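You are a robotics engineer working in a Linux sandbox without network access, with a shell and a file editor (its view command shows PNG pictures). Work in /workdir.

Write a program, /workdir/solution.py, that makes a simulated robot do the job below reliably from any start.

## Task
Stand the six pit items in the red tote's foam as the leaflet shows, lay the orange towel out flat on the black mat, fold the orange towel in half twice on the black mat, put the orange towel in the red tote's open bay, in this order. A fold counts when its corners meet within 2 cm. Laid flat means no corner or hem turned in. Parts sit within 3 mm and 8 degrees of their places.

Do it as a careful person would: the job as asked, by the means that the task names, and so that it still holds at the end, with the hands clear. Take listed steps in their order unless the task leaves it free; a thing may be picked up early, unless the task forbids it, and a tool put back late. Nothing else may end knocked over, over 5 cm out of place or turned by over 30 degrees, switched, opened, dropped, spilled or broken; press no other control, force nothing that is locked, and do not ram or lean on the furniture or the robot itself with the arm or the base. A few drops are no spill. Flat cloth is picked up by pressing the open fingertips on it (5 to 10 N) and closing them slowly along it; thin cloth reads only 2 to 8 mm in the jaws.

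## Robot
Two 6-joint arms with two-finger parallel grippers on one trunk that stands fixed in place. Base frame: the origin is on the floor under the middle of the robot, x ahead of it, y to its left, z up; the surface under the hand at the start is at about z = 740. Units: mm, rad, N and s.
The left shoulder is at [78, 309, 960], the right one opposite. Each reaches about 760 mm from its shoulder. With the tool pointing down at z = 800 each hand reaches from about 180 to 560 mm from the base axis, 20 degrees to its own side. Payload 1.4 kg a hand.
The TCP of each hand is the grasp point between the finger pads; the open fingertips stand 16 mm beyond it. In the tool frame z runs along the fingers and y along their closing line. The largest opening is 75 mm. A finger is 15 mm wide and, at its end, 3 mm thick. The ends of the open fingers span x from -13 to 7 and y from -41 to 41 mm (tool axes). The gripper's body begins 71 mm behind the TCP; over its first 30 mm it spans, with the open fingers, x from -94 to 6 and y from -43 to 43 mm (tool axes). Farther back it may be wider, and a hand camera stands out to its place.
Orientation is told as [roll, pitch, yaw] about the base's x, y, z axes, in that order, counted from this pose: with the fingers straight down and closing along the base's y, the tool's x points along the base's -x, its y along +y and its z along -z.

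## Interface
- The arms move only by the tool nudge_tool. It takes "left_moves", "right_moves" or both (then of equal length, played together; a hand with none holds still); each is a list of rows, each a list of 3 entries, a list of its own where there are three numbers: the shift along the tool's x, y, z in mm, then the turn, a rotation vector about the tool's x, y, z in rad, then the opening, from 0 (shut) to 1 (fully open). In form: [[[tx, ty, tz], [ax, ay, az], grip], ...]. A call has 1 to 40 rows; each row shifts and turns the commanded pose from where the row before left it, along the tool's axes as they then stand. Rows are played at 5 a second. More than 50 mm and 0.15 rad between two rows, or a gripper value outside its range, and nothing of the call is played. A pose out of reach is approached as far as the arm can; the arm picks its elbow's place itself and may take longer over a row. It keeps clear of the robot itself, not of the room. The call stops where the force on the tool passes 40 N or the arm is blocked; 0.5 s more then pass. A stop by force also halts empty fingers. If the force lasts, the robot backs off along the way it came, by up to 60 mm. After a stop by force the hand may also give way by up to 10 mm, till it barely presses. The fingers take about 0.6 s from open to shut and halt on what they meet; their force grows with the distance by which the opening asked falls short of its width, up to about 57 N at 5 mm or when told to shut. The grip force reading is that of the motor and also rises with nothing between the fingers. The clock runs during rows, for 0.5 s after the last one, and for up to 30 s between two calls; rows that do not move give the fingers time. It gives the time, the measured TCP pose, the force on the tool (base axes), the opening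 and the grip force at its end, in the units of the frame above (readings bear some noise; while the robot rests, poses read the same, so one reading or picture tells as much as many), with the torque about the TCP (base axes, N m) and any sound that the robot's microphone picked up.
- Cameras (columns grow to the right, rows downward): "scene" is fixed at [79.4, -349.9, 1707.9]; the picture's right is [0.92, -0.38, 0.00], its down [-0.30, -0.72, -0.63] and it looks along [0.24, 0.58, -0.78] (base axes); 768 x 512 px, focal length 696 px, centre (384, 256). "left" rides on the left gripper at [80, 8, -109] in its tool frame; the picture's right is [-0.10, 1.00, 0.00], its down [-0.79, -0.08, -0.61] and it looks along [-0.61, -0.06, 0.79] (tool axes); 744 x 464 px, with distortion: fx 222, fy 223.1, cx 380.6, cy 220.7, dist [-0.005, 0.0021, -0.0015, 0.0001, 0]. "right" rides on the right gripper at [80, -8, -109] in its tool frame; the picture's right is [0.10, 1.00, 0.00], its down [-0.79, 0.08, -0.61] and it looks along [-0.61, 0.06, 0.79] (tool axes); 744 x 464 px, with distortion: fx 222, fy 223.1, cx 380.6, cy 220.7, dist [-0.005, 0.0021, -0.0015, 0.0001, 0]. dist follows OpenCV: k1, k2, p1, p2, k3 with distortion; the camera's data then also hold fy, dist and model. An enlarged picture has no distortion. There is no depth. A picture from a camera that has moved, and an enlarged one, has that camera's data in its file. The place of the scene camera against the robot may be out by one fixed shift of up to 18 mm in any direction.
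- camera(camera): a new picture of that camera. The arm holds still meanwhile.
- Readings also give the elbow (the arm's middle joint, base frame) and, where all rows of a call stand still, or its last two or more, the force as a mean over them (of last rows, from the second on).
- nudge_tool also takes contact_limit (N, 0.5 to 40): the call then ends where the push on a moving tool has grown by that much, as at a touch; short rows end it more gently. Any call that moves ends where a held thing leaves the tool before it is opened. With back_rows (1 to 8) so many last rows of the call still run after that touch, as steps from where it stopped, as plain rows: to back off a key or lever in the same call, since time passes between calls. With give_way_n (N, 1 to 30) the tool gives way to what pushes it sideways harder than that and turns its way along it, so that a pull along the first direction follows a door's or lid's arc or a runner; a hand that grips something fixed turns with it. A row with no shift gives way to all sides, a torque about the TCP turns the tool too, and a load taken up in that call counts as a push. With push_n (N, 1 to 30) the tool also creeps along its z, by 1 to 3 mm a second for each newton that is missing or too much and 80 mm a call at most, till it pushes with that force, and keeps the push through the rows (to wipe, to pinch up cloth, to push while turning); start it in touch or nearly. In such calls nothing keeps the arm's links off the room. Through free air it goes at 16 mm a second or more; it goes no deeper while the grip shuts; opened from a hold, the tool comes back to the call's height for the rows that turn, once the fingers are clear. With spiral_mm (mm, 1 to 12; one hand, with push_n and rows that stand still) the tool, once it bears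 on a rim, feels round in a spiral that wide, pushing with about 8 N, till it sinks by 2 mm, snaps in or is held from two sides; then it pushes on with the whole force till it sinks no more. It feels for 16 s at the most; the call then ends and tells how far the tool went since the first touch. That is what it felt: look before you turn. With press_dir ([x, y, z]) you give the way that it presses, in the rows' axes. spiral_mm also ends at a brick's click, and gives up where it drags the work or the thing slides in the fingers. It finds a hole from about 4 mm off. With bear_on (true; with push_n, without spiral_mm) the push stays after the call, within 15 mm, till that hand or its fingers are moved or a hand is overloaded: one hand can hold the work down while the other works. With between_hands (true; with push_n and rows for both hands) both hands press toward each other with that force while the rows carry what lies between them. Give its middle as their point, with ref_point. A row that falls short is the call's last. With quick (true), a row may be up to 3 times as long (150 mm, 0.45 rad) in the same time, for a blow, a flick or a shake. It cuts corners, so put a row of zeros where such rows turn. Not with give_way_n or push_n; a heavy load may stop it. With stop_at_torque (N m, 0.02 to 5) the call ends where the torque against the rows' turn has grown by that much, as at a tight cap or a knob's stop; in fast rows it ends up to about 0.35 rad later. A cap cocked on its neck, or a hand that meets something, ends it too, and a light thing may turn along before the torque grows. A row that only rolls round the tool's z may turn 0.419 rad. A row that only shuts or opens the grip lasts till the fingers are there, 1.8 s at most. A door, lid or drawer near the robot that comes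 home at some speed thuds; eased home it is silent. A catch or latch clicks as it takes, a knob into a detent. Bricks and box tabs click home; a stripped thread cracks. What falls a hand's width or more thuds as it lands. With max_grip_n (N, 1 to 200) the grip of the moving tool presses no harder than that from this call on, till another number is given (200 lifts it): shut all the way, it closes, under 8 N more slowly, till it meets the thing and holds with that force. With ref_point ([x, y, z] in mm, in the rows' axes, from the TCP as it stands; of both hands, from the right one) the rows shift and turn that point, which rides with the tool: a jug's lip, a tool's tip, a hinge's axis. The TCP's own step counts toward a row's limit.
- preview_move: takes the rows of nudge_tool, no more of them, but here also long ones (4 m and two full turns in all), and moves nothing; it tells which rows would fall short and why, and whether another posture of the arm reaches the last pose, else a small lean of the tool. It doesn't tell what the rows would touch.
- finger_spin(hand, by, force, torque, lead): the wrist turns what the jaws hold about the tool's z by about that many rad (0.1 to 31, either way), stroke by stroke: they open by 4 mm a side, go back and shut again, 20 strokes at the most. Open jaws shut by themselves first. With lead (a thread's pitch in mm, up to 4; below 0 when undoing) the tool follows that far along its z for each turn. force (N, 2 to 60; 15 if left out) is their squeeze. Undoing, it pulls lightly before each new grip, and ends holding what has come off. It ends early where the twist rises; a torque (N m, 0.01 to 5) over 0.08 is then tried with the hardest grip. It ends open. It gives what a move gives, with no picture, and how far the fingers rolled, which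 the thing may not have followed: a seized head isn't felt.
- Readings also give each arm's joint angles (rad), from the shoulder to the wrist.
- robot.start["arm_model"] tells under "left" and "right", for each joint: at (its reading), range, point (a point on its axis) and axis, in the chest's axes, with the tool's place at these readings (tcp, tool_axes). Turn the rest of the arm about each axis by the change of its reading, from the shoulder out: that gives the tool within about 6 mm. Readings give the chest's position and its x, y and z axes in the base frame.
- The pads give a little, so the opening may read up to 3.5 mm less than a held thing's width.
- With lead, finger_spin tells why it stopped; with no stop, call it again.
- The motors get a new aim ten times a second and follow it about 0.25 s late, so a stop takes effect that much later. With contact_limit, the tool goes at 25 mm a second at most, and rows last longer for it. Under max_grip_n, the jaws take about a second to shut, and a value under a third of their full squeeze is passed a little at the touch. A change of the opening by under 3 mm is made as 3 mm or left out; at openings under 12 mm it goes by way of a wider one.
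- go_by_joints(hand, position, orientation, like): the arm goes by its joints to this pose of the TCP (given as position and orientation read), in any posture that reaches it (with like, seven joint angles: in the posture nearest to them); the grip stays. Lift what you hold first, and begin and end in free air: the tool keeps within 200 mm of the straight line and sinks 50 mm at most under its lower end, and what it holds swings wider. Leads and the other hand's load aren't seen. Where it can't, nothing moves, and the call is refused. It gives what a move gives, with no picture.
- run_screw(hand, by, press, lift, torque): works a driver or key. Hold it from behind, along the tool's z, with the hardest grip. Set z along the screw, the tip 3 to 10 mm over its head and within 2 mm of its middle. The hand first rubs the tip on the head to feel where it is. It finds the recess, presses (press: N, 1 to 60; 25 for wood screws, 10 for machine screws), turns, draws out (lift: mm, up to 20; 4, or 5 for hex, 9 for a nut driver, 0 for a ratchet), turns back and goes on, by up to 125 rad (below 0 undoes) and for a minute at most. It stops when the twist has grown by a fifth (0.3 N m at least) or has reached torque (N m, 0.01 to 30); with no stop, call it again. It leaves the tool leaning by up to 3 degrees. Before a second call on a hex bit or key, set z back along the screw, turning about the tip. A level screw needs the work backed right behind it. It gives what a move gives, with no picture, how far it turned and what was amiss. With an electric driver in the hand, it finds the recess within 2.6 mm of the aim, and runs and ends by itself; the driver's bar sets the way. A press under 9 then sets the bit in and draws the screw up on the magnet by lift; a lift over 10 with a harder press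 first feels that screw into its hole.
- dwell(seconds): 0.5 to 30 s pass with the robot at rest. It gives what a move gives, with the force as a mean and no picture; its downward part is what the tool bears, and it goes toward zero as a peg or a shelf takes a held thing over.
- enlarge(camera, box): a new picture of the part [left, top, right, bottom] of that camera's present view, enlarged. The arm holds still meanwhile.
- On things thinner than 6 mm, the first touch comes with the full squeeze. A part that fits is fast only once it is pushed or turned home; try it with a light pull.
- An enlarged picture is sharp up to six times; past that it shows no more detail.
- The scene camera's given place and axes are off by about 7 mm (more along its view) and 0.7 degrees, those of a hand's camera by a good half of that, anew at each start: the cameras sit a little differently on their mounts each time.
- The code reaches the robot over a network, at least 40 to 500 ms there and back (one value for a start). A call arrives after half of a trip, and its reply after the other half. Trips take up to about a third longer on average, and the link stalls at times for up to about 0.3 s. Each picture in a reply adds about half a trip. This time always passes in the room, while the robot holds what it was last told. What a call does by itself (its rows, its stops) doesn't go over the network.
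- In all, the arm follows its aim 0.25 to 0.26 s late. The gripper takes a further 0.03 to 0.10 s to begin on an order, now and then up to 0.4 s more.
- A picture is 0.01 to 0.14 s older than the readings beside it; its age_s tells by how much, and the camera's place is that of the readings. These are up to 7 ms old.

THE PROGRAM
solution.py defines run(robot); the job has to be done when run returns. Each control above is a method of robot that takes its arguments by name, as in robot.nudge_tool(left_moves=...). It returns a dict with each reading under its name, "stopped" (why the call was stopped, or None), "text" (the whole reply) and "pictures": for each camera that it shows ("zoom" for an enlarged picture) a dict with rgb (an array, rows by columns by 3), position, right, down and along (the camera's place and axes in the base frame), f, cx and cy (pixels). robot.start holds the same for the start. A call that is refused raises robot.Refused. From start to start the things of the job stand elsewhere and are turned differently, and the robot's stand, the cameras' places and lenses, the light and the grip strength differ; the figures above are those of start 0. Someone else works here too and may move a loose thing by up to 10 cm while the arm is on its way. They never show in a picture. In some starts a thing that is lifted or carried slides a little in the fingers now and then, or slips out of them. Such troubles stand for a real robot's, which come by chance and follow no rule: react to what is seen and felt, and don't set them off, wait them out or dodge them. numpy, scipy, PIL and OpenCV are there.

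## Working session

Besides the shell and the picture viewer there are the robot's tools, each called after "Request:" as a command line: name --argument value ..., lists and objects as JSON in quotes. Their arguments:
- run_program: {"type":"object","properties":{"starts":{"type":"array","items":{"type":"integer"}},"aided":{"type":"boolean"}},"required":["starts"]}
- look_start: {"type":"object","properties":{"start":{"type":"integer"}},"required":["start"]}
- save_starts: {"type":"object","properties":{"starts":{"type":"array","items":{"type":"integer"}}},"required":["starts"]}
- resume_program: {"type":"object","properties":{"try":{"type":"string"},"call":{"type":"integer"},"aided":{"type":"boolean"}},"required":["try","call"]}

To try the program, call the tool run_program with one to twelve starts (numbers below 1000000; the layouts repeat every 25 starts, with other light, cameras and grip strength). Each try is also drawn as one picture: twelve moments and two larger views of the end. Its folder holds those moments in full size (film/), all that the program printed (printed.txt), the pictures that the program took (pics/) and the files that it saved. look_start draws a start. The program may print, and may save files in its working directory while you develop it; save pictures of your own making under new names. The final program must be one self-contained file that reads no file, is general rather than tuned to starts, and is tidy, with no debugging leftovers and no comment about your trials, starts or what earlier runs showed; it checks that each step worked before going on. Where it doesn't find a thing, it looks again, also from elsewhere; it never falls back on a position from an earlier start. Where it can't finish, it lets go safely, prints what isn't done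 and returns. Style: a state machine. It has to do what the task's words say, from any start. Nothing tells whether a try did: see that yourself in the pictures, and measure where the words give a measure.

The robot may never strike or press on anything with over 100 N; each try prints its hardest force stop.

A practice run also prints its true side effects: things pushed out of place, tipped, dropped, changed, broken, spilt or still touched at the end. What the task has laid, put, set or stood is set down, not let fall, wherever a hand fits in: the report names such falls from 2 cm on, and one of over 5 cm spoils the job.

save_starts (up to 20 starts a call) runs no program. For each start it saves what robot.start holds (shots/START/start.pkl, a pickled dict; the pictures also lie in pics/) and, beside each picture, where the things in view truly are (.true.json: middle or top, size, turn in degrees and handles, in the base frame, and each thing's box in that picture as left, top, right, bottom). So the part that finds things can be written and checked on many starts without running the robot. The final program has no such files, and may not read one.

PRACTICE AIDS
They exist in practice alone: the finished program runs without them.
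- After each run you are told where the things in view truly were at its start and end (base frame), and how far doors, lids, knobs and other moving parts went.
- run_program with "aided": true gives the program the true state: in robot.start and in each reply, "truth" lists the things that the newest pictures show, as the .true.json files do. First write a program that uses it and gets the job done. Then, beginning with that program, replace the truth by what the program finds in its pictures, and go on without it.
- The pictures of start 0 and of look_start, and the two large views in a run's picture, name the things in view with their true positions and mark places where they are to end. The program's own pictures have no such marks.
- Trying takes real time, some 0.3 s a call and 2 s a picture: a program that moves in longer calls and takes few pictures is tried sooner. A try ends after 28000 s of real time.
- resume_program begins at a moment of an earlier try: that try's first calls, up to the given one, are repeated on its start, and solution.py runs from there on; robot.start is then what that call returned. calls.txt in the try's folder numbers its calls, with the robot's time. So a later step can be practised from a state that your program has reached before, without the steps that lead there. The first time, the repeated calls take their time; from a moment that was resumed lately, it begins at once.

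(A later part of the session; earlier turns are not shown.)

```bash
cd /workdir; cat src/50_towel.py src/55_folding.py src/90_main.py
```

```text
# ---------------------------------------------------------------- laying the towel flat

HEM = 30.0


@dataclass
class Edge:
    """A line on the table, or many: its middle, and the heading across it that leads away from the robot."""
    middle: np.ndarray
    away: float

    def __getitem__(self, index):
        return Edge(self.middle[index], self.away[index])

    @property
    def along(self):
        """Heading from the right hand's end to the left one's."""
        return self.away + np.pi / 2

    def mark(self, hand, span, ahead=0.0, z=0.0):
        beside = SIDE[hand] * span / 2 * bearing(self.along)
        return at_height(self.middle + beside + np.asarray(ahead)[..., None] * bearing(self.away), z)

    def marks(self, span, *steps):
        """Each hand's marks for steps given as distance beyond the line, and height."""
        return {hand: np.array([self.mark(hand, span, *step) for step in steps]) for hand in HANDS}


class Spreader:
    """States that lay the towel flat, in rounds. Wherever it is held, its corners hang lowest, and they lie open
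    once it is drawn over the mat. Taken by two neighbouring corners, it is laid out toward the robot."""

    def __init__(self, rig, then):
        self.rig, self.cloth, self.then = rig, ClothHands(rig), then
        self.edge = self.width = self.depth = self.spread = self.pair = None
        self.rounds = 0
        self.done = False

    def burden(self, ways, outline):
        """How hard it is for the hands to go these ways, and how far an outline lies off the mat."""
        return sum(self.cloth.strain(hand, ways[hand]).max(0) + (off_mat(outline[hand]).max(0) / 12) ** 2 for hand in HANDS)

    def begin(self):
        """Chooses which edge of the flat towel faces the robot, and where."""
        plans = []
        middles = np.column_stack(choices(np.arange(-50.0, 1, 5), np.arange(-40.0, 41, 5)))
        for away, width, depth in ((0.0, LONG_SIDE, SHORT_SIDE), (np.pi / 2, SHORT_SIDE, LONG_SIDE)):
            edges = Edge(middles - depth / 2 * bearing(away), np.full(len(middles), away))
            costs = length(middles) / 30 + depth / 200 + self.burden(
                edges.marks(width - 2 * HEM, (HEM, 0), (depth + 25, depth)), edges.marks(width, (0, 0), (depth, 0)))
            plans.append((costs.min(), edges[costs.argmin()], width, depth))
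        _, self.edge, self.width, self.depth = min(plans, key=lambda plan: plan[0])
        return self.inspect

    def inspect(self):
        self.spread = self.cloth.survey(np.zeros(2))
        self.done = self.spread.is_neat(0)
        if self.done or self.rounds >= 14:
            return self.then if self.done else None
        self.rounds += 1
        self.pair = self.best_pair()
        return self.trail if self.pair is None else self.take_edge

    def best_pair(self):
        """A corner for each hand, most like the ends of the wanted edge; None where the hands cannot take two."""
        rig, options = self.rig, {hand: [] for hand in HANDS}
        chance = np.random.default_rng(self.rounds)
        for hand, corner in itertools.product(HANDS, self.spread.corners):
            tool, cost = self.cloth.pinch_pose(hand, corner)
            options[hand].append((corner, rig.solve(hand, tool)[0],
                                  cost + corner.doubt + chance.uniform(0, max(self.rounds - 4, 0))))
        best, least = None, NEVER
        for (left, left_q, left_cost), (right, right_q, right_cost) in itertools.product(*options.values()):
            line = left.place - right.place
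            cost = (left_cost + right_cost + abs(length(line) - self.width) / 40
                    + 2 * wrap(heading(line) - self.edge.along) ** 2)
            if cost < least and length(line) > 220 and rig.arms_apart("left", left_q, right_q) > 50:
                best, least = {"left": left, "right": right}, cost
        return best

    def trail(self):
        """One hand lifts the towel and draws it out toward the other hand."""
        rig, cloth = self.rig, self.cloth
        hand = rig.nearest_hand(at_height(self.spread.rim.mean(0), 0.0))
        cloth.pinch(hand, self.spread.best_corner(lambda corner: cloth.pinch_pose(hand, corner)[1] + corner.doubt))
        places = np.column_stack(choices(np.linspace(-120, 110, 9), np.linspace(-190, 200, 14)))
        start, end = (places[index] for index in choices(*[np.arange(len(places))] * 2))
        costs = (cloth.strain(hand, at_height(start, 0.0)) + ((400 - length(end - start)) / 60) ** 2
                 + sum(cloth.strain(each, at_height(end, 0.0)) for each in HANDS)
                 + wrap(heading(end - start) - heading(rig.root(OTHER[hand]) - rig.root(hand))) ** 2)
        start, end = start[costs.argmin()], end[costs.argmin()]
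        cloth.sweep({hand: [at_height((cloth.tips(hand)[:2] + start) / 2, 300.0), at_height(start, 450.0)]})
        cloth.sweep({hand: [at_height(start + share * (end - start), z)
                            for share, z in ((0.3, 350), (0.6, 250), (0.85, 140), (1, 35))]}, speed=25)
        cloth.release(hand)
        return self.inspect

    def take_edge(self):
        cloth = self.cloth
        cloth.pinch_edge(self.pair)
        left, right = self.pair.values()
        beyond = Edge(left.place, heading(left.place - right.place) - np.pi / 2)
        clean = max(left.doubt, right.doubt) < 2.5 and ((self.spread.rim - left.place) @ bearing(beyond.away)).min() > -35
        span = cloth.stretch(np.array([-40, 0, 410.0]), heading(self.rig.root("left") - self.rig.root("right")))
        return self.lay_out if clean and abs(span + 100 - self.width) < 35 else self.draw_out

    def draw_out(self):
        """Draws the towel away from the robot, so that the corners that hang lowest lie in reach."""
        cloth, span = self.cloth, self.cloth.span() - 10
        depth = np.interp(span, (200, 290, 390), (LONG_SIDE, SHORT_SIDE, 240))
        x, y, away, drawn = choices(np.arange(-160.0, 41, 10), np.arange(-220.0, 101, 10), np.radians(np.arange(0, 91, 15)),
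                                    (depth - HEM) * np.array([0.55, 0.7, 0.85, 1]))

        def steps(drawn):
            return (-25, depth + 25), (-25, depth - 5), (drawn, depth - drawn), (drawn, 25)

        edges = Edge(np.column_stack([x, y]), away)
        best = np.argmin(self.burden(edges.marks(span, (0, 0), *steps(drawn)), edges.marks(span + 110, (-10, 0), (drawn, 0)))
                         - drawn / 100 + length(edges.middle - self.edge.middle) / 200)
        self.lay_down(edges[best], span, steps(drawn[best]))
        return self.inspect

    def lay_out(self):
        depth = self.depth
        self.lay_down(self.edge, self.cloth.span() - 10, ((depth + 25, depth + 25), (depth + 25, depth - 5), (HEM, 20)))
        return self.inspect

    def lay_down(self, edge, span, steps):
        self.cloth.sweep(edge.marks(span, steps[0]), edge.along, speed=22)
        self.rig.call("dwell", seconds=1.0)
        self.cloth.sweep(edge.marks(span, *steps[1:]), edge.along, speed=18)
        self.cloth.release(*HANDS)

    def recover(self):
        """Lowers what the hands hold onto the mat."""
        rig, cloth = self.rig, self.cloth
        holders = [hand for hand in HANDS if rig.holds(hand)]
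        for hand in set(HANDS) - set(holders):
            rig.let_go(hand)
        if holders:
            cloth.sweep({hand: [at_height(np.clip(cloth.tips(hand)[:2], 70 - MAT_HALF, MAT_HALF - 70), z)
                                for z in (cloth.tips(hand)[2], 45.0)] for hand in holders})
            cloth.release(*holders)
        rig.blocks.pop("towel", None)
        return self.inspect
# ---------------------------------------------------------------- folding the towel and stowing it

HEM_PINCH = np.array([22.0, 45.0])
HEM_LANDING = np.array([-42.0, 45.0])
ARC = [(15, 50, 0), (60, 110, 0), (130, 145, -0.2), (200, 125, -0.4)]
LAND = [(90, 30, 55), (25, 0, 33)]
DRAPE = ((0, 165), (-20, 110), (-50, 90), (-80, 72), (-120, 62))
DRAPE_TILT = 0.75
ROLL_OUT = ((1, 0, 12), (3, 0, 24), (6, 0, 36), (12, 0, 45), (22, 2, 45), (32, 10, 45), (35, 30, 45), (30, 65, 45))
BACK_OUT = ((3, 3, 18), (6, 6, 26), (9, 9, 34), (12, 12, 42), (0, 14, 42), (-12, 22, 42), (-20, 50, 42), (-20, 80, 42))
RIDGE_OPENING, RIDGE_TILT, SCOOP_TILT = 55.0, 0.78, 1.05
K = [1, 1.5]


class Folder:
    """States that fold the flat towel twice and put it in the bay. For the first fold it is lifted by its middle line
    and laid on its side. For the second, one end is pinched against a finger that stands on the mat, and carried over.
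    The outer layer then falls short, till the package has hung from its ridge for a moment."""

    def __init__(self, rig):
        self.rig, self.cloth = rig, ClothHands(rig)
        self.spreader = Spreader(rig, self.take_middle)
        self.begin = self.spreader.begin
        self.spread = self.place = self.toward = self.line = self.hand = self.mate = None
        self.folds = 0
        self.done = False

    def undone(self):
        steps = ["lay the towel flat", "fold the towel", "fold the towel again", "put the towel in the bay"]
        return steps[self.spreader.done + self.folds + self.done:]

    @property
    def layers(self):
        return 2 ** self.folds

    def check_unmoved(self, hand):
        self.spread = self.spread.confirmed_by(self.rig.look(hand))

    def take_middle(self):
        cloth, tools = self.cloth, {}
        self.spread, self.folds = self.spreader.spread, 0
        self.place, self.toward, _ = self.spread.box(0.0)
        self.line = min((Edge(np.array([x, -15.0]), 0.0) for x in (-30, 10, 50, 90)),
                        key=lambda line: sum(cloth.choose_hold(hand, self.drape_way(hand, line)[::2])[1] for hand in HANDS))
        for hand in HANDS:
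            tools[hand] = cloth.choose_hold(hand, self.drape_way(hand, self.line)[::2])[0]
            cloth.hover(hand, tools[hand])
            self.check_unmoved(hand)
        cloth.pinch_at(tools)
        return self.drape

    def drape_way(self, hand, line):
        """Marks from the towel's middle up till it hangs over a line, then back and down."""
        span, middle = LONG_SIDE - 2 * HEM, Edge(self.place, self.toward)
        return ([(middle.mark(hand, span, 0, z), middle.away, tilt) for z, tilt in ((0, 0), (110, DRAPE_TILT / 3))]
                + [(line.mark(hand, span, *step), line.away, DRAPE_TILT) for step in DRAPE])

    def drape(self):
        for part in (slice(1, 3), slice(3, None)):
            self.cloth.steer({hand: self.drape_way(hand, self.line)[part] for hand in HANDS}, speed=12)
        self.cloth.release(*HANDS)
        self.place, self.folds = self.line.middle - 55 * bearing(self.line.away), 1
        return self.check_folds

    def check_folds(self):
        """A fold whose corners do not meet has a larger outline than it should."""
        self.spread = self.cloth.survey(self.place, self.layers)
        self.place, self.toward, _ = self.spread.box(np.pi / 2)
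        if not self.spread.is_neat(self.folds):
            self.folds = 0
            raise StepFailed("the corners of the fold do not meet")
        return self.take_ridge if self.folds == 2 else self.take_end

    def choose_hand(self, marks, opening):
        """The hand for which the way through the marks is easier, and its first pose; the other one is put to rest."""
        holds = {hand: self.cloth.choose_hold(hand, marks, opening) for hand in HANDS}
        self.hand = min(HANDS, key=lambda hand: holds[hand][1])
        self.rig.rest(OTHER[self.hand])
        return self.hand, holds[self.hand][0]

    def seen_corner(self, place, within):
        return Spread([self.rig.look(self.hand)], self.layers).corner_near(place, within).place

    def take_end(self):
        cloth = self.cloth
        corner, self.mate = (self.spread.corner_near(self.spread.box_corner(self.toward, end, -1), 40).place for end in (-1, 1))
        tips, landing = at_height([corner, self.mate] + np.array([HEM_PINCH, HEM_LANDING]) @ axes(self.toward), 0.0)
        hand, tool = self.choose_hand([(tips, self.toward, 0.175), (landing + 35 * UP, self.toward, -0.44)], PINCH_OPENING)
        cloth.hover(hand, tool)
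        cloth.pinch_at({hand: shifted(tool, at_height(self.seen_corner(corner, 25) - corner, 0.0))})
        return self.carry_over

    def carry_over(self):
        """Brings the held end down on the other one, which is looked at anew on the way, and lets it roll out."""
        rig, cloth, hand = self.rig, self.cloth, self.hand
        cloth.steer({hand: [(at_height(cloth.tips(hand)[:2] + ahead * bearing(self.toward), z), self.toward, tilt)
                            for ahead, z, tilt in ARC]})
        for within, short, z in LAND:
            self.mate = self.seen_corner(self.mate, within)
            tips = at_height(self.mate + (HEM_LANDING - [short, 0]) @ axes(self.toward), z)
            tools = cloth.steer({hand: [(tips, self.toward, -0.44)]}, speed=12)
        rig.settle(hand, tools[hand], within=2, tries=2)
        cloth.slip_off([hand], self.toward, ROLL_OUT)
        self.place, self.folds = self.mate + [-95, 65] @ axes(self.toward), 2
        return self.check_folds

    def way_to_bay(self):
        """Marks that draw the package by its ridge over the rim and to the far end of the bay."""
        bay = self.rig.calibration.tote @ flat_pose(*BAY_MIDDLE, np.pi / 2)
        places = carry(bay, np.array([(240, 0, 40), (180, 0, 62), (60, 0, 62), (-30, 0, 50), (-72, 0, 30), (-72, 0, 16)]))
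        return [(place, heading(bay[:3, 0]), RIDGE_TILT) for place in places]

    def ridge_mark(self):
        """Where the open fingertips are when the lower one lies under the bulge of the second fold."""
        ahead, beside = axes(self.toward) @ (self.spread.rim - self.place).T
        ridge = np.percentile(ahead[abs(beside) < 25], 25)
        ahead, z = RIDGE_OPENING / 2 * bearing(SCOOP_TILT) + [ridge, 0]
        return at_height(self.place + ahead * bearing(self.toward), z), self.toward, SCOOP_TILT

    def take_ridge(self):
        """Slides one finger along the mat up to the ridge and closes the other down on it."""
        rig, cloth = self.rig, self.cloth
        hand, tool = self.choose_hand([self.ridge_mark(), *self.way_to_bay()[1::2]], RIDGE_OPENING)
        back = at_height(-22 * bearing(self.toward), 0.0)
        cloth.hover(hand, tool, RIDGE_OPENING)
        self.check_unmoved(hand)
        tool = pose(self.ridge_mark()[0], tool[:3, :3]) @ FROM_TIPS
        cloth.touch(hand, tool, RIDGE_OPENING, back)
        rig.shift(hand, -K[1] * back, speed=6)
        openings = np.linspace(RIDGE_OPENING, 0, 10)[[*range(1, 10), -1, -1]]
        to_lower_finger = -np.sign(tool[2, 1]) * tool[:3, 1] @ rig.calibration.base[:3, :3]
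        rig.play({hand: shifted(rig.aim[hand], (RIDGE_OPENING - openings)[:, None] / 2 * K[0] * to_lower_finger)}, {hand: openings})
        rig.load[hand] = NO_POINTS
        rig.shift(hand, back + 40 * UP, speed=12)
        rig.hang_free(hand)
        cloth.check_holds()
        return self.draw_into_bay

    def draw_into_bay(self):
        self.cloth.steer({self.hand: self.way_to_bay()[:2]})
        self.rig.look(self.hand)
        marks = self.way_to_bay()
        self.cloth.steer({self.hand: marks[2:]})
        tips, toward, _ = marks[-1]
        self.cloth.slip_off([self.hand], toward, BACK_OUT)
        self.place = tips[:2] + 75 * bearing(toward)
        return self.check_bay

    def check_bay(self):
        rig = self.rig
        rig.blocks.pop("towel", None)
        self.spread = self.cloth.survey(self.place, self.layers)
        rim = carry(inverse(rig.calibration.tote), at_height(self.spread.rim, 0.0))[:, :2]
        if (abs(rim - BAY_MIDDLE) > BAY_HALF + 5).any():
            raise StepFailed("the towel is not all in the bay")
        self.done = True
        return None

    def recover(self):
        state = self.spreader.recover()
        return self.check_folds if self.folds else state
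# ---------------------------------------------------------------- the state machine

class Settler:
    """States that find the mat and the tote and calibrate the hands' cameras."""

    def __init__(self, rig):
        self.rig = rig
        self.done = False

    def undone(self):
        return [] if self.done else ["find the mat and the tote"]

    def begin(self):
        rig = self.rig
        if not rig.calibrate([rig.snapshot(camera) for camera in ("scene",) + HANDS]):
            raise StepFailed("no picture shows the mat and the tote")
        return self.look_at_fingers

    def look_at_fingers(self):
        rig = self.rig
        for hand in HANDS:
            tips = np.vstack([finger_points(rig.width(hand), side)[:24] for side in (1, -1)])
            rig.calibration.see_fingers(rig.look(hand, carry(rig.tool(hand), tips)), rig.width(hand))
        self.done = True
        return None

    def recover(self):
        """Raises the hands a little, for another view."""
        rig = self.rig
        rig.play({hand: between(rig.aim[hand], shifted(rig.aim[hand], 40 * UP), 20) for hand in HANDS})
        return self.begin


def run_states(machine, patience):
    """Steps through a machine's states; after a failed step it goes on with the machine's recovery."""
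    state = machine.begin
    while state is not None and patience > 0:
        try:
            state = state()
        except StepFailed as failure:
            print(f"Setback: {failure}.")
            state, patience = machine.recover, patience - 1


def free_hands(rig):
    for hand in HANDS if rig.calibration is not None else ():
        try:
            rig.let_go(hand)
        except StepFailed as failure:
            print(f"Setback: {failure}.")


def run(robot):
    rig = Rig(robot)
    machines = [(Settler(rig), 4), (Packer(rig), 30), (Folder(rig), 20)]
    for machine, patience in machines:
        run_states(machine, patience)
        if machine.undone():
            free_hands(rig)
            break
    undone = [step for machine, _ in machines for step in machine.undone()]
    print("Not done: " + "; ".join(undone) + "." if undone else "The pit kit is packed.")
```

```bash
cd /workdir/dev; cat T L X harness.py ttrace.py tw.py full.py e13.py build.py e_.py ed.py show.py; ls ../runs | tail -8; ls ../runs/065_start10 | head -30
```

```text
#!/bin/bash
for f in /workdir/runs/$1*/log.txt; do echo "== $f"; grep -v "^ *\[\|fix \|^ *[~^]*$" $f | sed 's/, /,/g;s/\.\([] ]\)/\1/g;s/  */ /g' | awk '$0!=p{print} {p=$0}' | cut -c1-${2:-170}; done
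#!/bin/bash
grep -v "camera=\|fix \|^ *[~^]*$" /workdir/runs/$1*/log.txt | sed 's/press_dir=\[[^]]*\]//;s/nudge_tool//;s/the force on the tool changed.*/CONTACT/;s/; the commanded pose.*//;s/max_grip_n=[0-9]*//' | cut -c1-${2:-170}
#!/bin/bash
cd /workdir/dev; printf "@harness\ndef run(robot):\n    $1\n" > e12.py; python3 build.py tw.py ttrace.py fx.py e12.py
import sys, os, time, pickle, traceback, io
class Spy:
    def __init__(s, robot):
        s.r = robot; s.start = robot.start; s.Refused = robot.Refused; s.n = 0; s.truth = {}; s.t0=time.time(); s.rig=None
        s.upd(robot.start); s.log=open('log.txt','w',buffering=1)
    def upd(s, r):
        for t in r.get('truth') or []: s.truth[t['name']] = t
    def __getattr__(s, name):
        def f(**k):
            t = time.time(); r = getattr(s.r, name)(**k); s.n += 1; s.upd(r)
            o = f'  [{s.n}] {name} '
            for h in ('left','right'):
                if h+'_moves' in k and name=='nudge_tool':
                    o += f"{h[0]}x{len(k[h+'_moves'])} p{r[h+'_position']} F{r[h+'_wrist_force']} w{r[h+'_gripper_width']} g{r[h+'_grip_force']} "
            o += ' '.join(f'{a}={b}' for a, b in k.items() if not a.endswith('_moves'))
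            extra=[l for l in r['text'].split('\n') if not l.startswith(('left_','right_','time_s','chest','taken','enlarged','head pan')) and 'joints allow' not in l]
            s.log.write(o + f" t={r.get('time_s')} real={time.time()-t:.1f} {r['stopped'] or ''} {extra or ''}\n")
            return r
        return f
SPY=None
def dbg(*a): SPY.log.write(' '.join(str(np.round(x,2) if isinstance(x,(np.ndarray,float)) else x) for x in a)+'\n')
def keep(name,obj): pickle.dump(obj,open(name+'.pkl','wb'))
def picdump(p): return dict(camera=p.camera,rgb=p.rgb.astype(np.uint8),focal=p.focal,centre=p.centre,dist=p.dist,frame=p.frame,hidden=p.hidden,locked=p.locked)
def wtruth(name):
    if name not in SPY.truth or 'black mat' not in SPY.truth: return None
    m=SPY.truth['black mat']; W=inverse(flat_pose(m['top'][0],m['top'][1],np.radians(m['yaw']+90),742.)); t=SPY.truth[name]
    if 'own_corners' in t: return carry(W,np.array(t['own_corners'])).round(), t['lies_open']
    return carry(W,np.array([t['centre']]))[0].round(1), t['yaw']-m['yaw']-90, t['tilt']
_see=Calibration.see_station
def _see2(self,p,*a,**k):
    f=_see(self,p,*a,**k)
    if SPY and SPY.n: dbg(f'     fix {p.camera} {f.matched} {f.share:.2f} d',np.degrees(f.change[:3]).round(1),f.change[3:6].round(1),'sd',np.sqrt(np.diag(f.cov))[3:6].round(1),'tote',self['tote'].round(2))
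    return f
Calibration.see_station=_see2
_reg=Rig.register
def _reg2(self,p,*a,**k):
    _reg(self,p,*a,**k)
    d=picdump(p); d['covered']=cv2.imencode('.png',p.covered)[1]; d['truth']=dict(SPY.truth); d['base']=self.calibration.base
    d['tools']={h:self.tool(h) for h in HANDS}; d['widths']={h:self.width(h) for h in HANDS}; d['tote']=self.calibration.tote
    d['rgb']=cv2.imencode('.png',d['rgb'])[1]; d['hidden']=cv2.imencode('.png',d['hidden'])[1]
    keep(f'p{SPY.n:03d}_{p.camera}',d)
    return p
Rig.register=_reg2
_init=Rig.__init__
def _init2(self,robot): _init(self,robot); SPY.rig=self
Rig.__init__=_init2
def harness(fn):
    def run(robot):
        global SPY
        np.set_printoptions(suppress=True,linewidth=200)
        SPY = Spy(robot); out=sys.stdout; sys.stdout=SPY.log
        try: fn(SPY)
        except Exception: SPY.log.write(traceback.format_exc()); out.write(traceback.format_exc()[-200:])
        sys.stdout=out; [print(l.strip()[:150]) for l in open('log.txt') if l.startswith(('Setback','Not done','The pit'))]; print('real %.0f s'%(time.time()-SPY.t0))
    return run
LIMIT=2100; VERB=0
def tw(tag=''):
    r=wtruth('orange towel')
    if r is None: return
    c,o=r; dbg('TOWEL',tag,c.astype(int).tolist(),o); return c
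def film(rig,tag='',cam='scene'):
    if 'orange towel' not in SPY.truth: return
    p=rig.look(cam); return tw(tag)
def _wrapc(cls,n,after=None,before=None):
    f=getattr(cls,n)
    def g(self,*a,**k):
        if before: before(self,*a,**k)
        r=f(self,*a,**k)
        if after: after(self,r,*a,**k)
        return r
    setattr(cls,n,g)
def _cs(c): return f'({c.place[0]:.0f},{c.place[1]:.0f} a{np.degrees(c.angle):.0f} b{c.blunt:.0f})'
_wrapc(Spread,'__init__',lambda s,r,*a,**k:VERB and (dbg('  SPREAD area %.2f open %d'%(s.area/112000,s.open_ended.sum()),*map(_cs,s.corners)),tw()))
_wrapc(ClothHands,'pinch_at',lambda s,r,ts,*a,**k:[dbg('  PINCH',h,(T@inverse(FROM_TIPS))[:2,3].round(),'closing',np.degrees(heading(T[:3,1])).round(),'lean',np.degrees(np.arcsin(-T[2,0])).round(),'width',s.rig.width(h),'tips',s.tips(h).round()) for h,T in ts.items()])
_wrapc(ClothHands,'stretch',lambda s,r,*a,**k:(dbg('  SPAN',r),film(s.rig,'stretched')))
_wrapc(ClothHands,'sweep',lambda s,r,ways,*a,**k:max(length(ways[h][-1]-s.tips(h)) for h in ways)>22 and dbg('  swept',*[f'{h[0]} {np.round(ways[h][-1])} {s.tips(h).round()} lean {np.degrees(np.arccos(-s.rig.tool(h)[2,2])):.0f} w{s.rig.width(h)}' for h in ways]))
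_wrapc(ClothHands,'release',before=lambda s,*a:film(s.rig,'before release'))
def gap(tag):
    if 'orange towel' not in SPY.truth: return
    c=wtruth('orange towel')[0]; c=c[np.lexsort((c[:,2],(c[:,1]-c[:,1].min())//200))]; g=max(length(a[:2]-b[:2]) for a in c for b in c)
    dbg('   GAP',tag,*([int(g),(c[1:]-c[0]).astype(int).tolist()] if g<150 else ['pairs',(c[1::2]-c[::2]).astype(int).tolist()]),'at',c[0])
_wrapc(ClothHands,'steer',lambda s,r,ways,*a,**k:(VERB or max(length(ways[h][-1][0]-s.tips(h)) for h in ways)>9) and dbg('  steered',*[f'{h[0]} {np.round(ways[h][-1][0])} {s.tips(h).round()} f{s.rig.tool(h)[:3,2].round(2)} w{s.rig.width(h)}' for h in ways]))
_wrapc(ClothHands,'survey',lambda s,r,*a,**k:(dbg('  BOX %.2f'%(r.area/112000),*[np.round(x) for x in r.box(np.pi/2)[::2]],*map(_cs,r.corners)),tw(),gap('survey') if len(a)>1 else 0))
def _near(p):
    r=wtruth('orange towel')
    return [] if r is None else [(c-at_height(p,0.)).round().astype(int).tolist() for c in r[0] if length(c[:2]-p)<110]
_wrapc(Spread,'corner_near',lambda s,r,*a:dbg('  corner',r.place.round(),'true-seen',*_near(r.place)))
_wrapc(Spread,'is_neat',lambda s,r,f:dbg('  NEAT',f,r,'cut',[int(length(s.rim-s.box_corner(0.,*e)).min()) for e in itertools.product((-1,1),repeat=2)]))
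def _rs(machine,patience):
    state=machine.begin
    while state is not None and patience>0 and time.time()-SPY.t0<LIMIT:
        it=getattr(machine,'item',None)
        dbg('STATE',state.__name__,it.name if it else '',wtruth(it.name) if it else '','call',SPY.n,'real %.0f'%(time.time()-SPY.t0))
        try: state=state()
        except StepFailed as failure:
            print(f"Setback: {failure}."); state,patience=machine.recover,patience-1
run_states=_rs
def prep(robot):
    rig=Rig(robot); rig.filled=set(ITEMS)
    run_states(Settler(rig),2)
    P=Packer(rig)
    for it in ITEMS.values(): P.note(it,P.pocket(it))
    for h in HANDS: rig.look(h)
    for it in ITEMS.values(): P.note(it,P.pocket(it))
    return rig
def _trace(cls):
    for n,f in list(vars(cls).items()):
        if n in('begin','choose','search','hover','pick','carry_over','insert','set_down','release','draw_tote_out','finish','slide_tote_back','recover','put_aside'):
            def g(self,f=f,n=n):
                it=getattr(self,'item',None); dbg('STATE',n,it.name if it else '',wtruth(it.name) if it else ''); return f(self)
            setattr(cls,n,g)
_trace(Packer)
_plan=Packer.plan
def _plan2(self,*a):
    t=time.time(); tr=_plan(self,*a); T=tr.start@tr.grasp; E=tr.end@tr.grasp
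    dbg('PLAN',self.item.name,tr.hand,'lean',np.degrees(np.arcsin(-T[2,0])),np.degrees(np.arcsin(-E[2,0])),'w',tr.width,tr.into_pocket,tr.start[:3,3],tr.start[2,:3],'->',tr.end[:3,3],tr.end[2,:3],time.time()-t); return tr
Packer.plan=_plan2
_fi=fit_item
def fit_item(p,it,F,cov):
    G,fit=_fi(p,it,F,cov)
    who=sys._getframe(1).f_code.co_name
    if who!='find_item': dbg('    ',who,it.name,fit.matched,fit.share,np.degrees(fit.change[:3]),fit.change[3:],'mid',carry(G,np.array([[0,0,it.height/2]]))[0],'tilt',np.degrees(np.arccos(min(1,G[2,2]))),wtruth(it.name))
    return G,fit
_fd=find_item
def find_item(p,it,tote,tipped=False,expected=None):
    c,F=_fd(p,it,tote,tipped,expected)
    if tipped: dbg('     find',it.name,c,*(() if F is None else (carry(F,np.array([[0,0,it.height/2]]))[0],F[2,:3])),wtruth(it.name))
    return c,F
_run=run
@harness
def run(robot):
    _run(robot)
@harness
def run(robot):
    NEAT_CUT[0]=45
    F=Folder(prep(robot)); run_states(F,1); print(F.undone())
import glob,sys,symtable,builtins,ast,re
parts=[open(f).read().rstrip()+'\n' for f in sorted(glob.glob('/workdir/src/*.py'))]
code='\n\n'.join(parts)
open('/workdir/dev/lib.py','w').write(code)
def check(code):
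    top=symtable.symtable(code,'s','exec')
    known={s.get_name() for s in top.get_symbols() if s.is_assigned() or s.is_imported() or s.is_namespace()}|set(dir(builtins))
    def walk(t):
        for s in t.get_symbols():
            if s.is_referenced() and (s.is_global() or t is top) and s.get_name() not in known|{'self'}: print('UNDEFINED',s.get_name(),'in',t.get_name())
        for c in t.get_children(): walk(c)
    walk(top)
    tree=ast.parse(code)
    defined=set(re.findall(r'def (\w+)',code))|set(re.findall(r'^    (\w+)(?:, (?:\w+))* ?[:=]',code,re.M))
    for n in ast.walk(tree):
        if isinstance(n,ast.Attribute) and isinstance(n.ctx,ast.Store): defined.add(n.attr)
    for n in ast.walk(tree):
        if isinstance(n,ast.Attribute) and n.attr not in defined:
            v=n.value; nm=v.id if isinstance(v,ast.Name) else v.attr if isinstance(v,ast.Attribute) else None
            if nm in('self','rig','picture','calibration','item','transfer','cloth'): print('NO ATTR',nm,n.attr,n.lineno)
if len(sys.argv)>1:
    if sys.argv[1]!='final':
        code+='\n\n'+open('/workdir/dev/harness.py').read()+''.join('\n\n'+open(f).read() for f in sys.argv[1:])
    open('/workdir/solution.py','w').write(code)
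    compile(code,'solution.py','exec')
check(code)
from ed import Ed
e=Ed(45)
e.rep("        rig.settle(hand, shifted(tool, back + 26 * UP), within=1.5, tries=3)\n","        rig.look(hand)\n        rig.settle(hand, shifted(tool, back + 22 * UP), within=1.5, tries=3)\n")
e.rep("(142, 418)","(150, 418)")
e=Ed(55)
e.rep("DRAPE = ((0, 150),","DRAPE = ((0, 165),").rep("DRAPE_TILT = 0.65","DRAPE_TILT = 0.75")
e=Ed('ttrace.py'); e.rep("LIMIT=1100","LIMIT=2100")
e.rep("_wrapc(ClothHands,'sweep',lambda s,r,ways,*a,**k:dbg(","_wrapc(ClothHands,'sweep',lambda s,r,ways,*a,**k:max(length(ways[h][-1]-s.tips(h)) for h in ways)>22 and dbg(")
e.rep("lambda s,r,ways,*a,**k:dbg('  steered'","lambda s,r,ways,*a,**k:(VERB or max(length(ways[h][-1][0]-s.tips(h)) for h in ways)>9) and dbg('  steered'")
import glob
class Ed:
    def __init__(s,n): s.f=glob.glob(f'/workdir/src/{n}_*.py')[0] if isinstance(n,int) or n.isdigit() else n; s.s=open(s.f).read()
    def rep(s,a,b):
        assert s.s.count(a)==1,(s.s.count(a),a); s.s=s.s.replace(a,b); return s.save()
    def span(s,a,z,b):
        assert s.s.count(a)==1,(s.s.count(a),a); i=s.s.index(a); j=s.s.index(z,i+1) if z else len(s.s); s.s=s.s[:i]+b+s.s[j:]; return s.save()
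    def before(s,a,b): return s.rep(a,b+a)
    def save(s): open(s.f,'w').write(s.s); return s
import sys,glob,re
from off import *
def show(run,pat='',cols=3,scale=0.6,marks=True):
    ims=[]
    for f in sorted(glob.glob(f'/workdir/runs/{run}*/p*.pkl')):
        if not re.search(pat,f.split('/')[-1]): continue
        p=loadpic(f); im=bgr(p)
        if marks and 'orange towel' in p.d['truth'] and 'black mat' in p.d['truth']:
            for i,u in enumerate(p.project(wt(p.d['truth'],'orange towel'))):
                cv2.circle(im,np.int32(u).tolist(),4,(0,255,0),1); cv2.putText(im,str(i),np.int32(u+[5,-5]).tolist(),0,0.6,(0,255,0),1)
        cv2.putText(im,f.split('/')[-1][:-4],(5,22),0,0.7,(0,255,255),2); ims.append(im)
    mont(ims,cols,'/tmp/m.png',scale); print(len(ims))
if __name__=='__main__':
    a=sys.argv; show(a[1],a[2] if len(a)>2 else '',int(a[3]) if len(a)>3 else 3,float(a[4]) if len(a)>4 else 0.6)
062_start2
063_start2
064_start2
065_start10
065_start15
065_start18
065_start3
065_start9
calls.txt
film
film.png
log.txt
p003_left.pkl
p003_right.pkl
p003_scene.pkl
p004_left.pkl
p005_right.pkl
p006_scene.pkl
p007_scene.pkl
p008_left.pkl
p009_right.pkl
p011_left.pkl
p012_left.pkl
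p023_left.pkl
p024_left.pkl
p027_left.pkl
p028_left.pkl
p037_left.pkl
p038_left.pkl
p040_left.pkl
p041_left.pkl
p051_left.pkl
p052_left.pkl
p055_left.pkl
p056_left.pkl
p065_left.pkl
p066_left.pkl
p075_left.pkl
```

```bash
cd /workdir/dev; ./T 065_start10 230 | awk '/STATE inspect/{f=1} f' | head -150
```

```text
STATE inspect call 208 real 341
 BOX 0.20 [ 18 102] [207 188] (-7,-16 a90 b3) (-93,145 a106 b1) (-89,177 a116 b4) (28,188 a46 b7) (39,222 a65 b9) (84,216 a83 b3) (95,147 a123 b1)
TOWEL [[-93,137,3],[7,31,3],[-74,83,23],[82,200,8]] 0.22
 NEAT 0 False cut [33,13,102,10]
STATE trail call 210 real 346
 PINCH left [-9 22] closing 110.0 lean -0.0 width 7.6 tips [-25 17 33]
TOWEL before release [[-145,131,6],[-112,-118,3],[-176,-149,36],[-46,83,3]] 0.36
STATE inspect call 225 real 438
 BOX 0.33 [-114 -54] [370 159] (-132,-240 a107 b2) (-141,146 a47 b14) (-111,96 a98 b3) (-74,85 a124 b2) (-37,83 a49 b11) (-89,-222 a128 b1)
TOWEL [[-146,131,6],[-112,-118,3],[-179,-155,26],[-47,84,3]] 0.39
 NEAT 0 False cut [47,45,54,50]
STATE take_edge call 231 real 449
 PINCH right [-116 -203] closing -144.0 lean 24.0 width 7.8 tips [-114 -195 22]
Setback: the towel shows no corner where one is needed.
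STATE recover call 244 real 495
TOWEL before release [[-146,131,5],[-118,-122,3],[-141,-87,60],[-47,85,3]] 0.36
STATE inspect call 248 real 509
 BOX 0.30 [-110 -39] [337 168] (-142,139 a58 b10) (-109,88 a98 b3) (-41,86 a57 b9) (-86,-170 a98 b2) (-89,-172 a107 b3) (-82,-197 a84 b6) (-104,-213 a83 b6)
TOWEL [[-146,131,5],[-117,-122,3],[-146,-104,59],[-47,85,3]] 0.38
 NEAT 0 False cut [46,43,62,52]
STATE take_edge call 255 real 522
 PINCH right [-110 -161] closing 155.0 lean 36.0 width 4.9 tips [ -99 -131 14]
 PINCH left [-144 103] closing 95.0 lean -0.0 width 7.0 tips [-146 98 36]
Setback: the right arm fell short (None).
STATE recover call 277 real 682
TOWEL before release [[-41,113,51],[-75,-119,3],[-95,-107,29],[14,157,3]] 0.32
STATE inspect call 281 real 704
 BOX 0.29 [-24 -22] [323 144] (-84,-188 a55 b12) (-74,114 a131 b1) (-34,141 a93 b1) (-15,115 a89 b2) (23,109 a93 b2)
TOWEL [[41,160,3],[-75,-119,3],[-109,-72,17],[14,157,3]] 0.36
 NEAT 0 False cut [34,27,73,50]
STATE take_edge call 286 real 716
Setback: the towel shows no corner where one is needed.
STATE recover call 289 real 725
STATE inspect call 290 real 727
 BOX 0.29 [-24 -21] [325 144] (-83,-187 a57 b11) (-30,142 a98 b1) (-13,115 a100 b1) (33,112 a78 b3)
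TOWEL [[41,160,3],[-75,-119,3],[-109,-72,17],[14,157,3]] 0.36
 NEAT 0 False cut [35,28,73,45]
STATE take_edge call 295 real 737
Setback: the towel shows no corner where one is needed.
STATE recover call 298 real 745
STATE inspect call 299 real 746
 BOX 0.28 [-26 -34] [301 144] (-86,-175 a106 b3) (-52,115 a56 b6) (35,113 a78 b5) (-56,-180 a109 b3)
TOWEL [[41,160,3],[-75,-119,3],[-109,-72,17],[14,157,3]] 0.36
 NEAT 0 False cut [35,18,71,34]
STATE take_edge call 304 real 755
Setback: the towel shows no corner where one is needed.
STATE recover call 307 real 761
STATE inspect call 308 real 762
 BOX 0.28 [-25 -29] [308 144] (-84,-185 a62 b10) (-75,106 a131 b0) (-9,120 a46 b12) (30,108 a94 b1)
TOWEL [[41,160,3],[-75,-119,3],[-109,-72,17],[14,157,3]] 0.36
 NEAT 0 False cut [34,24,73,39]
STATE take_edge call 313 real 769
Setback: the towel shows no corner where one is needed.
STATE recover call 316 real 775
STATE inspect call 317 real 776
 BOX 0.29 [-24 -24] [323 144] (-85,-177 a101 b3) (-37,141 a89 b2) (-16,115 a87 b3) (44,112 a70 b6) (-60,-184 a102 b5)
TOWEL [[41,160,3],[-75,-119,3],[-109,-72,17],[14,157,3]] 0.36
 NEAT 0 False cut [35,26,72,37]
STATE take_edge call 322 real 785
 PINCH right [ -63 -158] closing 137.0 lean 36.0 width 7.8 tips [ -44 -114 16]
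 corner [-74 106] true-seen [88,52,3]
 PINCH left [-65 78] closing 77.0 lean -0.0 width 4.1 tips [-71 77 31]
 swept l [-39 82 410] [-39 81 410] lean 40 w3.5 r [-41 -82 410] [-32 -74 379] lean 77 w7.6
 swept l [-38 153 410] [-39 127 406] lean 39 w3.5 r [ -42 -153 410] [ -53 -140 423] lean 74 w7.6
 SPAN 267.9
TOWEL stretched [[-23,139,307],[-41,-106,334],[-89,-75,405],[-10,61,192]] 0.17
STATE draw_out call 352 real 901
Setback: the left arm fell short (None).
STATE recover call 355 real 925
TOWEL before release [[-6,131,3],[-11,-119,3],[-29,-75,8],[-47,47,7]] 0.27
STATE inspect call 359 real 934
 BOX 0.29 [18 -5] [365 121] (-15,-191 a114 b4) (-37,-97 a123 b0) (-45,34 a94 b3) (-29,83 a116 b1) (-14,162 a93 b3) (56,178 a128 b2) (81,158 a130 b2) (79,-111 a116 b3)
TOWEL [[-7,131,3],[-7,-134,3],[-40,-88,11],[-46,33,7]] 0.32
 NEAT 0 False cut [18,32,47,14]
STATE take_edge call 362 real 940
 PINCH right [ -20 -153] closing 110.0 lean 48.0 width 8.1 tips [ -6 -133 8]
 PINCH left [ 7 122] closing 90.0 lean -0.0 width 4.9 tips [ -1 122 16]
Setback: the right arm fell short (None).
STATE recover call 382 real 1029
TOWEL before release [[-49,112,17],[-38,-124,8],[-30,-58,30],[-8,152,3]] 0.25
STATE inspect call 386 real 1054
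 BOX 0.27 [-11 20] [320 127] (-67,-141 a88 b3) (-73,-74 a100 b3) (-78,130 a118 b1) (-5,182 a95 b2)
TOWEL [[-45,109,3],[-38,-124,3],[-72,-71,3],[-8,152,2]] 0.3
 NEAT 0 False cut [6,39,50,37]
STATE take_edge call 389 real 1060
 PINCH right [-38 -94] closing 145.0 lean 48.0 width 10.0 tips [-16 -53 22]
 PINCH left [-14 160] closing 75.0 lean -0.0 width 10.3 tips [-20 157 22]
Setback: the left arm fell short (None).
STATE recover call 411 real 1151
TOWEL before release [[-30,92,24],[10,-95,3],[-46,-58,24],[-13,131,32]] 0.22
STATE inspect call 415 real 1168
 BOX 0.28 [-3 39] [309 146] (-73,-118 a83 b6) (-46,73 a112 b2) (-78,101 a113 b2) (31,195 a96 b2)
TOWEL [[-37,112,6],[10,-95,3],[-65,-46,21],[16,161,3]] 0.31
 NEAT 0 False cut [5,32,53,31]
STATE take_edge call 418 real 1173
Setback: the towel shows no corner where one is needed.
STATE recover call 421 real 1179
STATE inspect call 423 real 1181
 BOX 0.27 [-3 38] [309 145] (-72,-118 a86 b5) (-78,101 a113 b2) (-52,178 a125 b3) (31,195 a97 b2)
TOWEL [[-37,112,6],[10,-95,3],[-65,-46,21],[16,161,3]] 0.31
 NEAT 0 False cut [5,31,58,31]
STATE take_edge call 426 real 1186
 corner [-79 -92] true-seen [89,-3,3] [14,46,21]
Setback: the right hand does not reach the towel's corner.
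STATE recover call 429 real 1193
STATE inspect call 431 real 1195
 BOX 0.28 [-3 39] [309 145] (-72,-118 a85 b5) (-46,73 a113 b2) (-78,101 a113 b2) (31,195 a97 b2)
TOWEL [[-37,112,6],[10,-95,3],[-65,-46,21],[16,161,3]] 0.31
 NEAT 0 False cut [4,32,53,32]
STATE take_edge call 434 real 1201
 corner [ -75 -102] true-seen [85,7,3] [10,56,21]
Setback: the right hand does not reach the towel's corner.
STATE recover call 437 real 1208
STATE inspect call 438 real 1209
 BOX 0.28 [-3 39] [309 145] (-72,-118 a85 b5) (-46,73 a116 b1) (-78,101 a113 b2) (-52,179 a127 b3) (32,195 a99 b2) (32,-80 a130 b2)
TOWEL [[-37,112,6],[10,-95,3],[-65,-46,21],[16,161,3]] 0.31
 NEAT 0 False cut [5,31,54,32]
STATE take_edge call 441 real 1215
 corner [-78 -93] true-seen [88,-2,3] [13,47,21]
Setback: the right hand does not reach the towel's corner.
STATE recover call 444 real 1221
STATE inspect call 446 real 1223
 BOX 0.28 [-3 39] [309 145] (-73,-117 a86 b5) (-47,74 a119 b1) (-78,101 a113 b2) (31,195 a99 b2)
TOWEL [[-37,112,6],[10,-95,3],[-65,-46,21],[16,161,3]] 0.31
 NEAT 0 False cut [4,32,53,31]
Not done: lay the towel flat; fold the towel; fold the towel again; put the towel in the bay.
```

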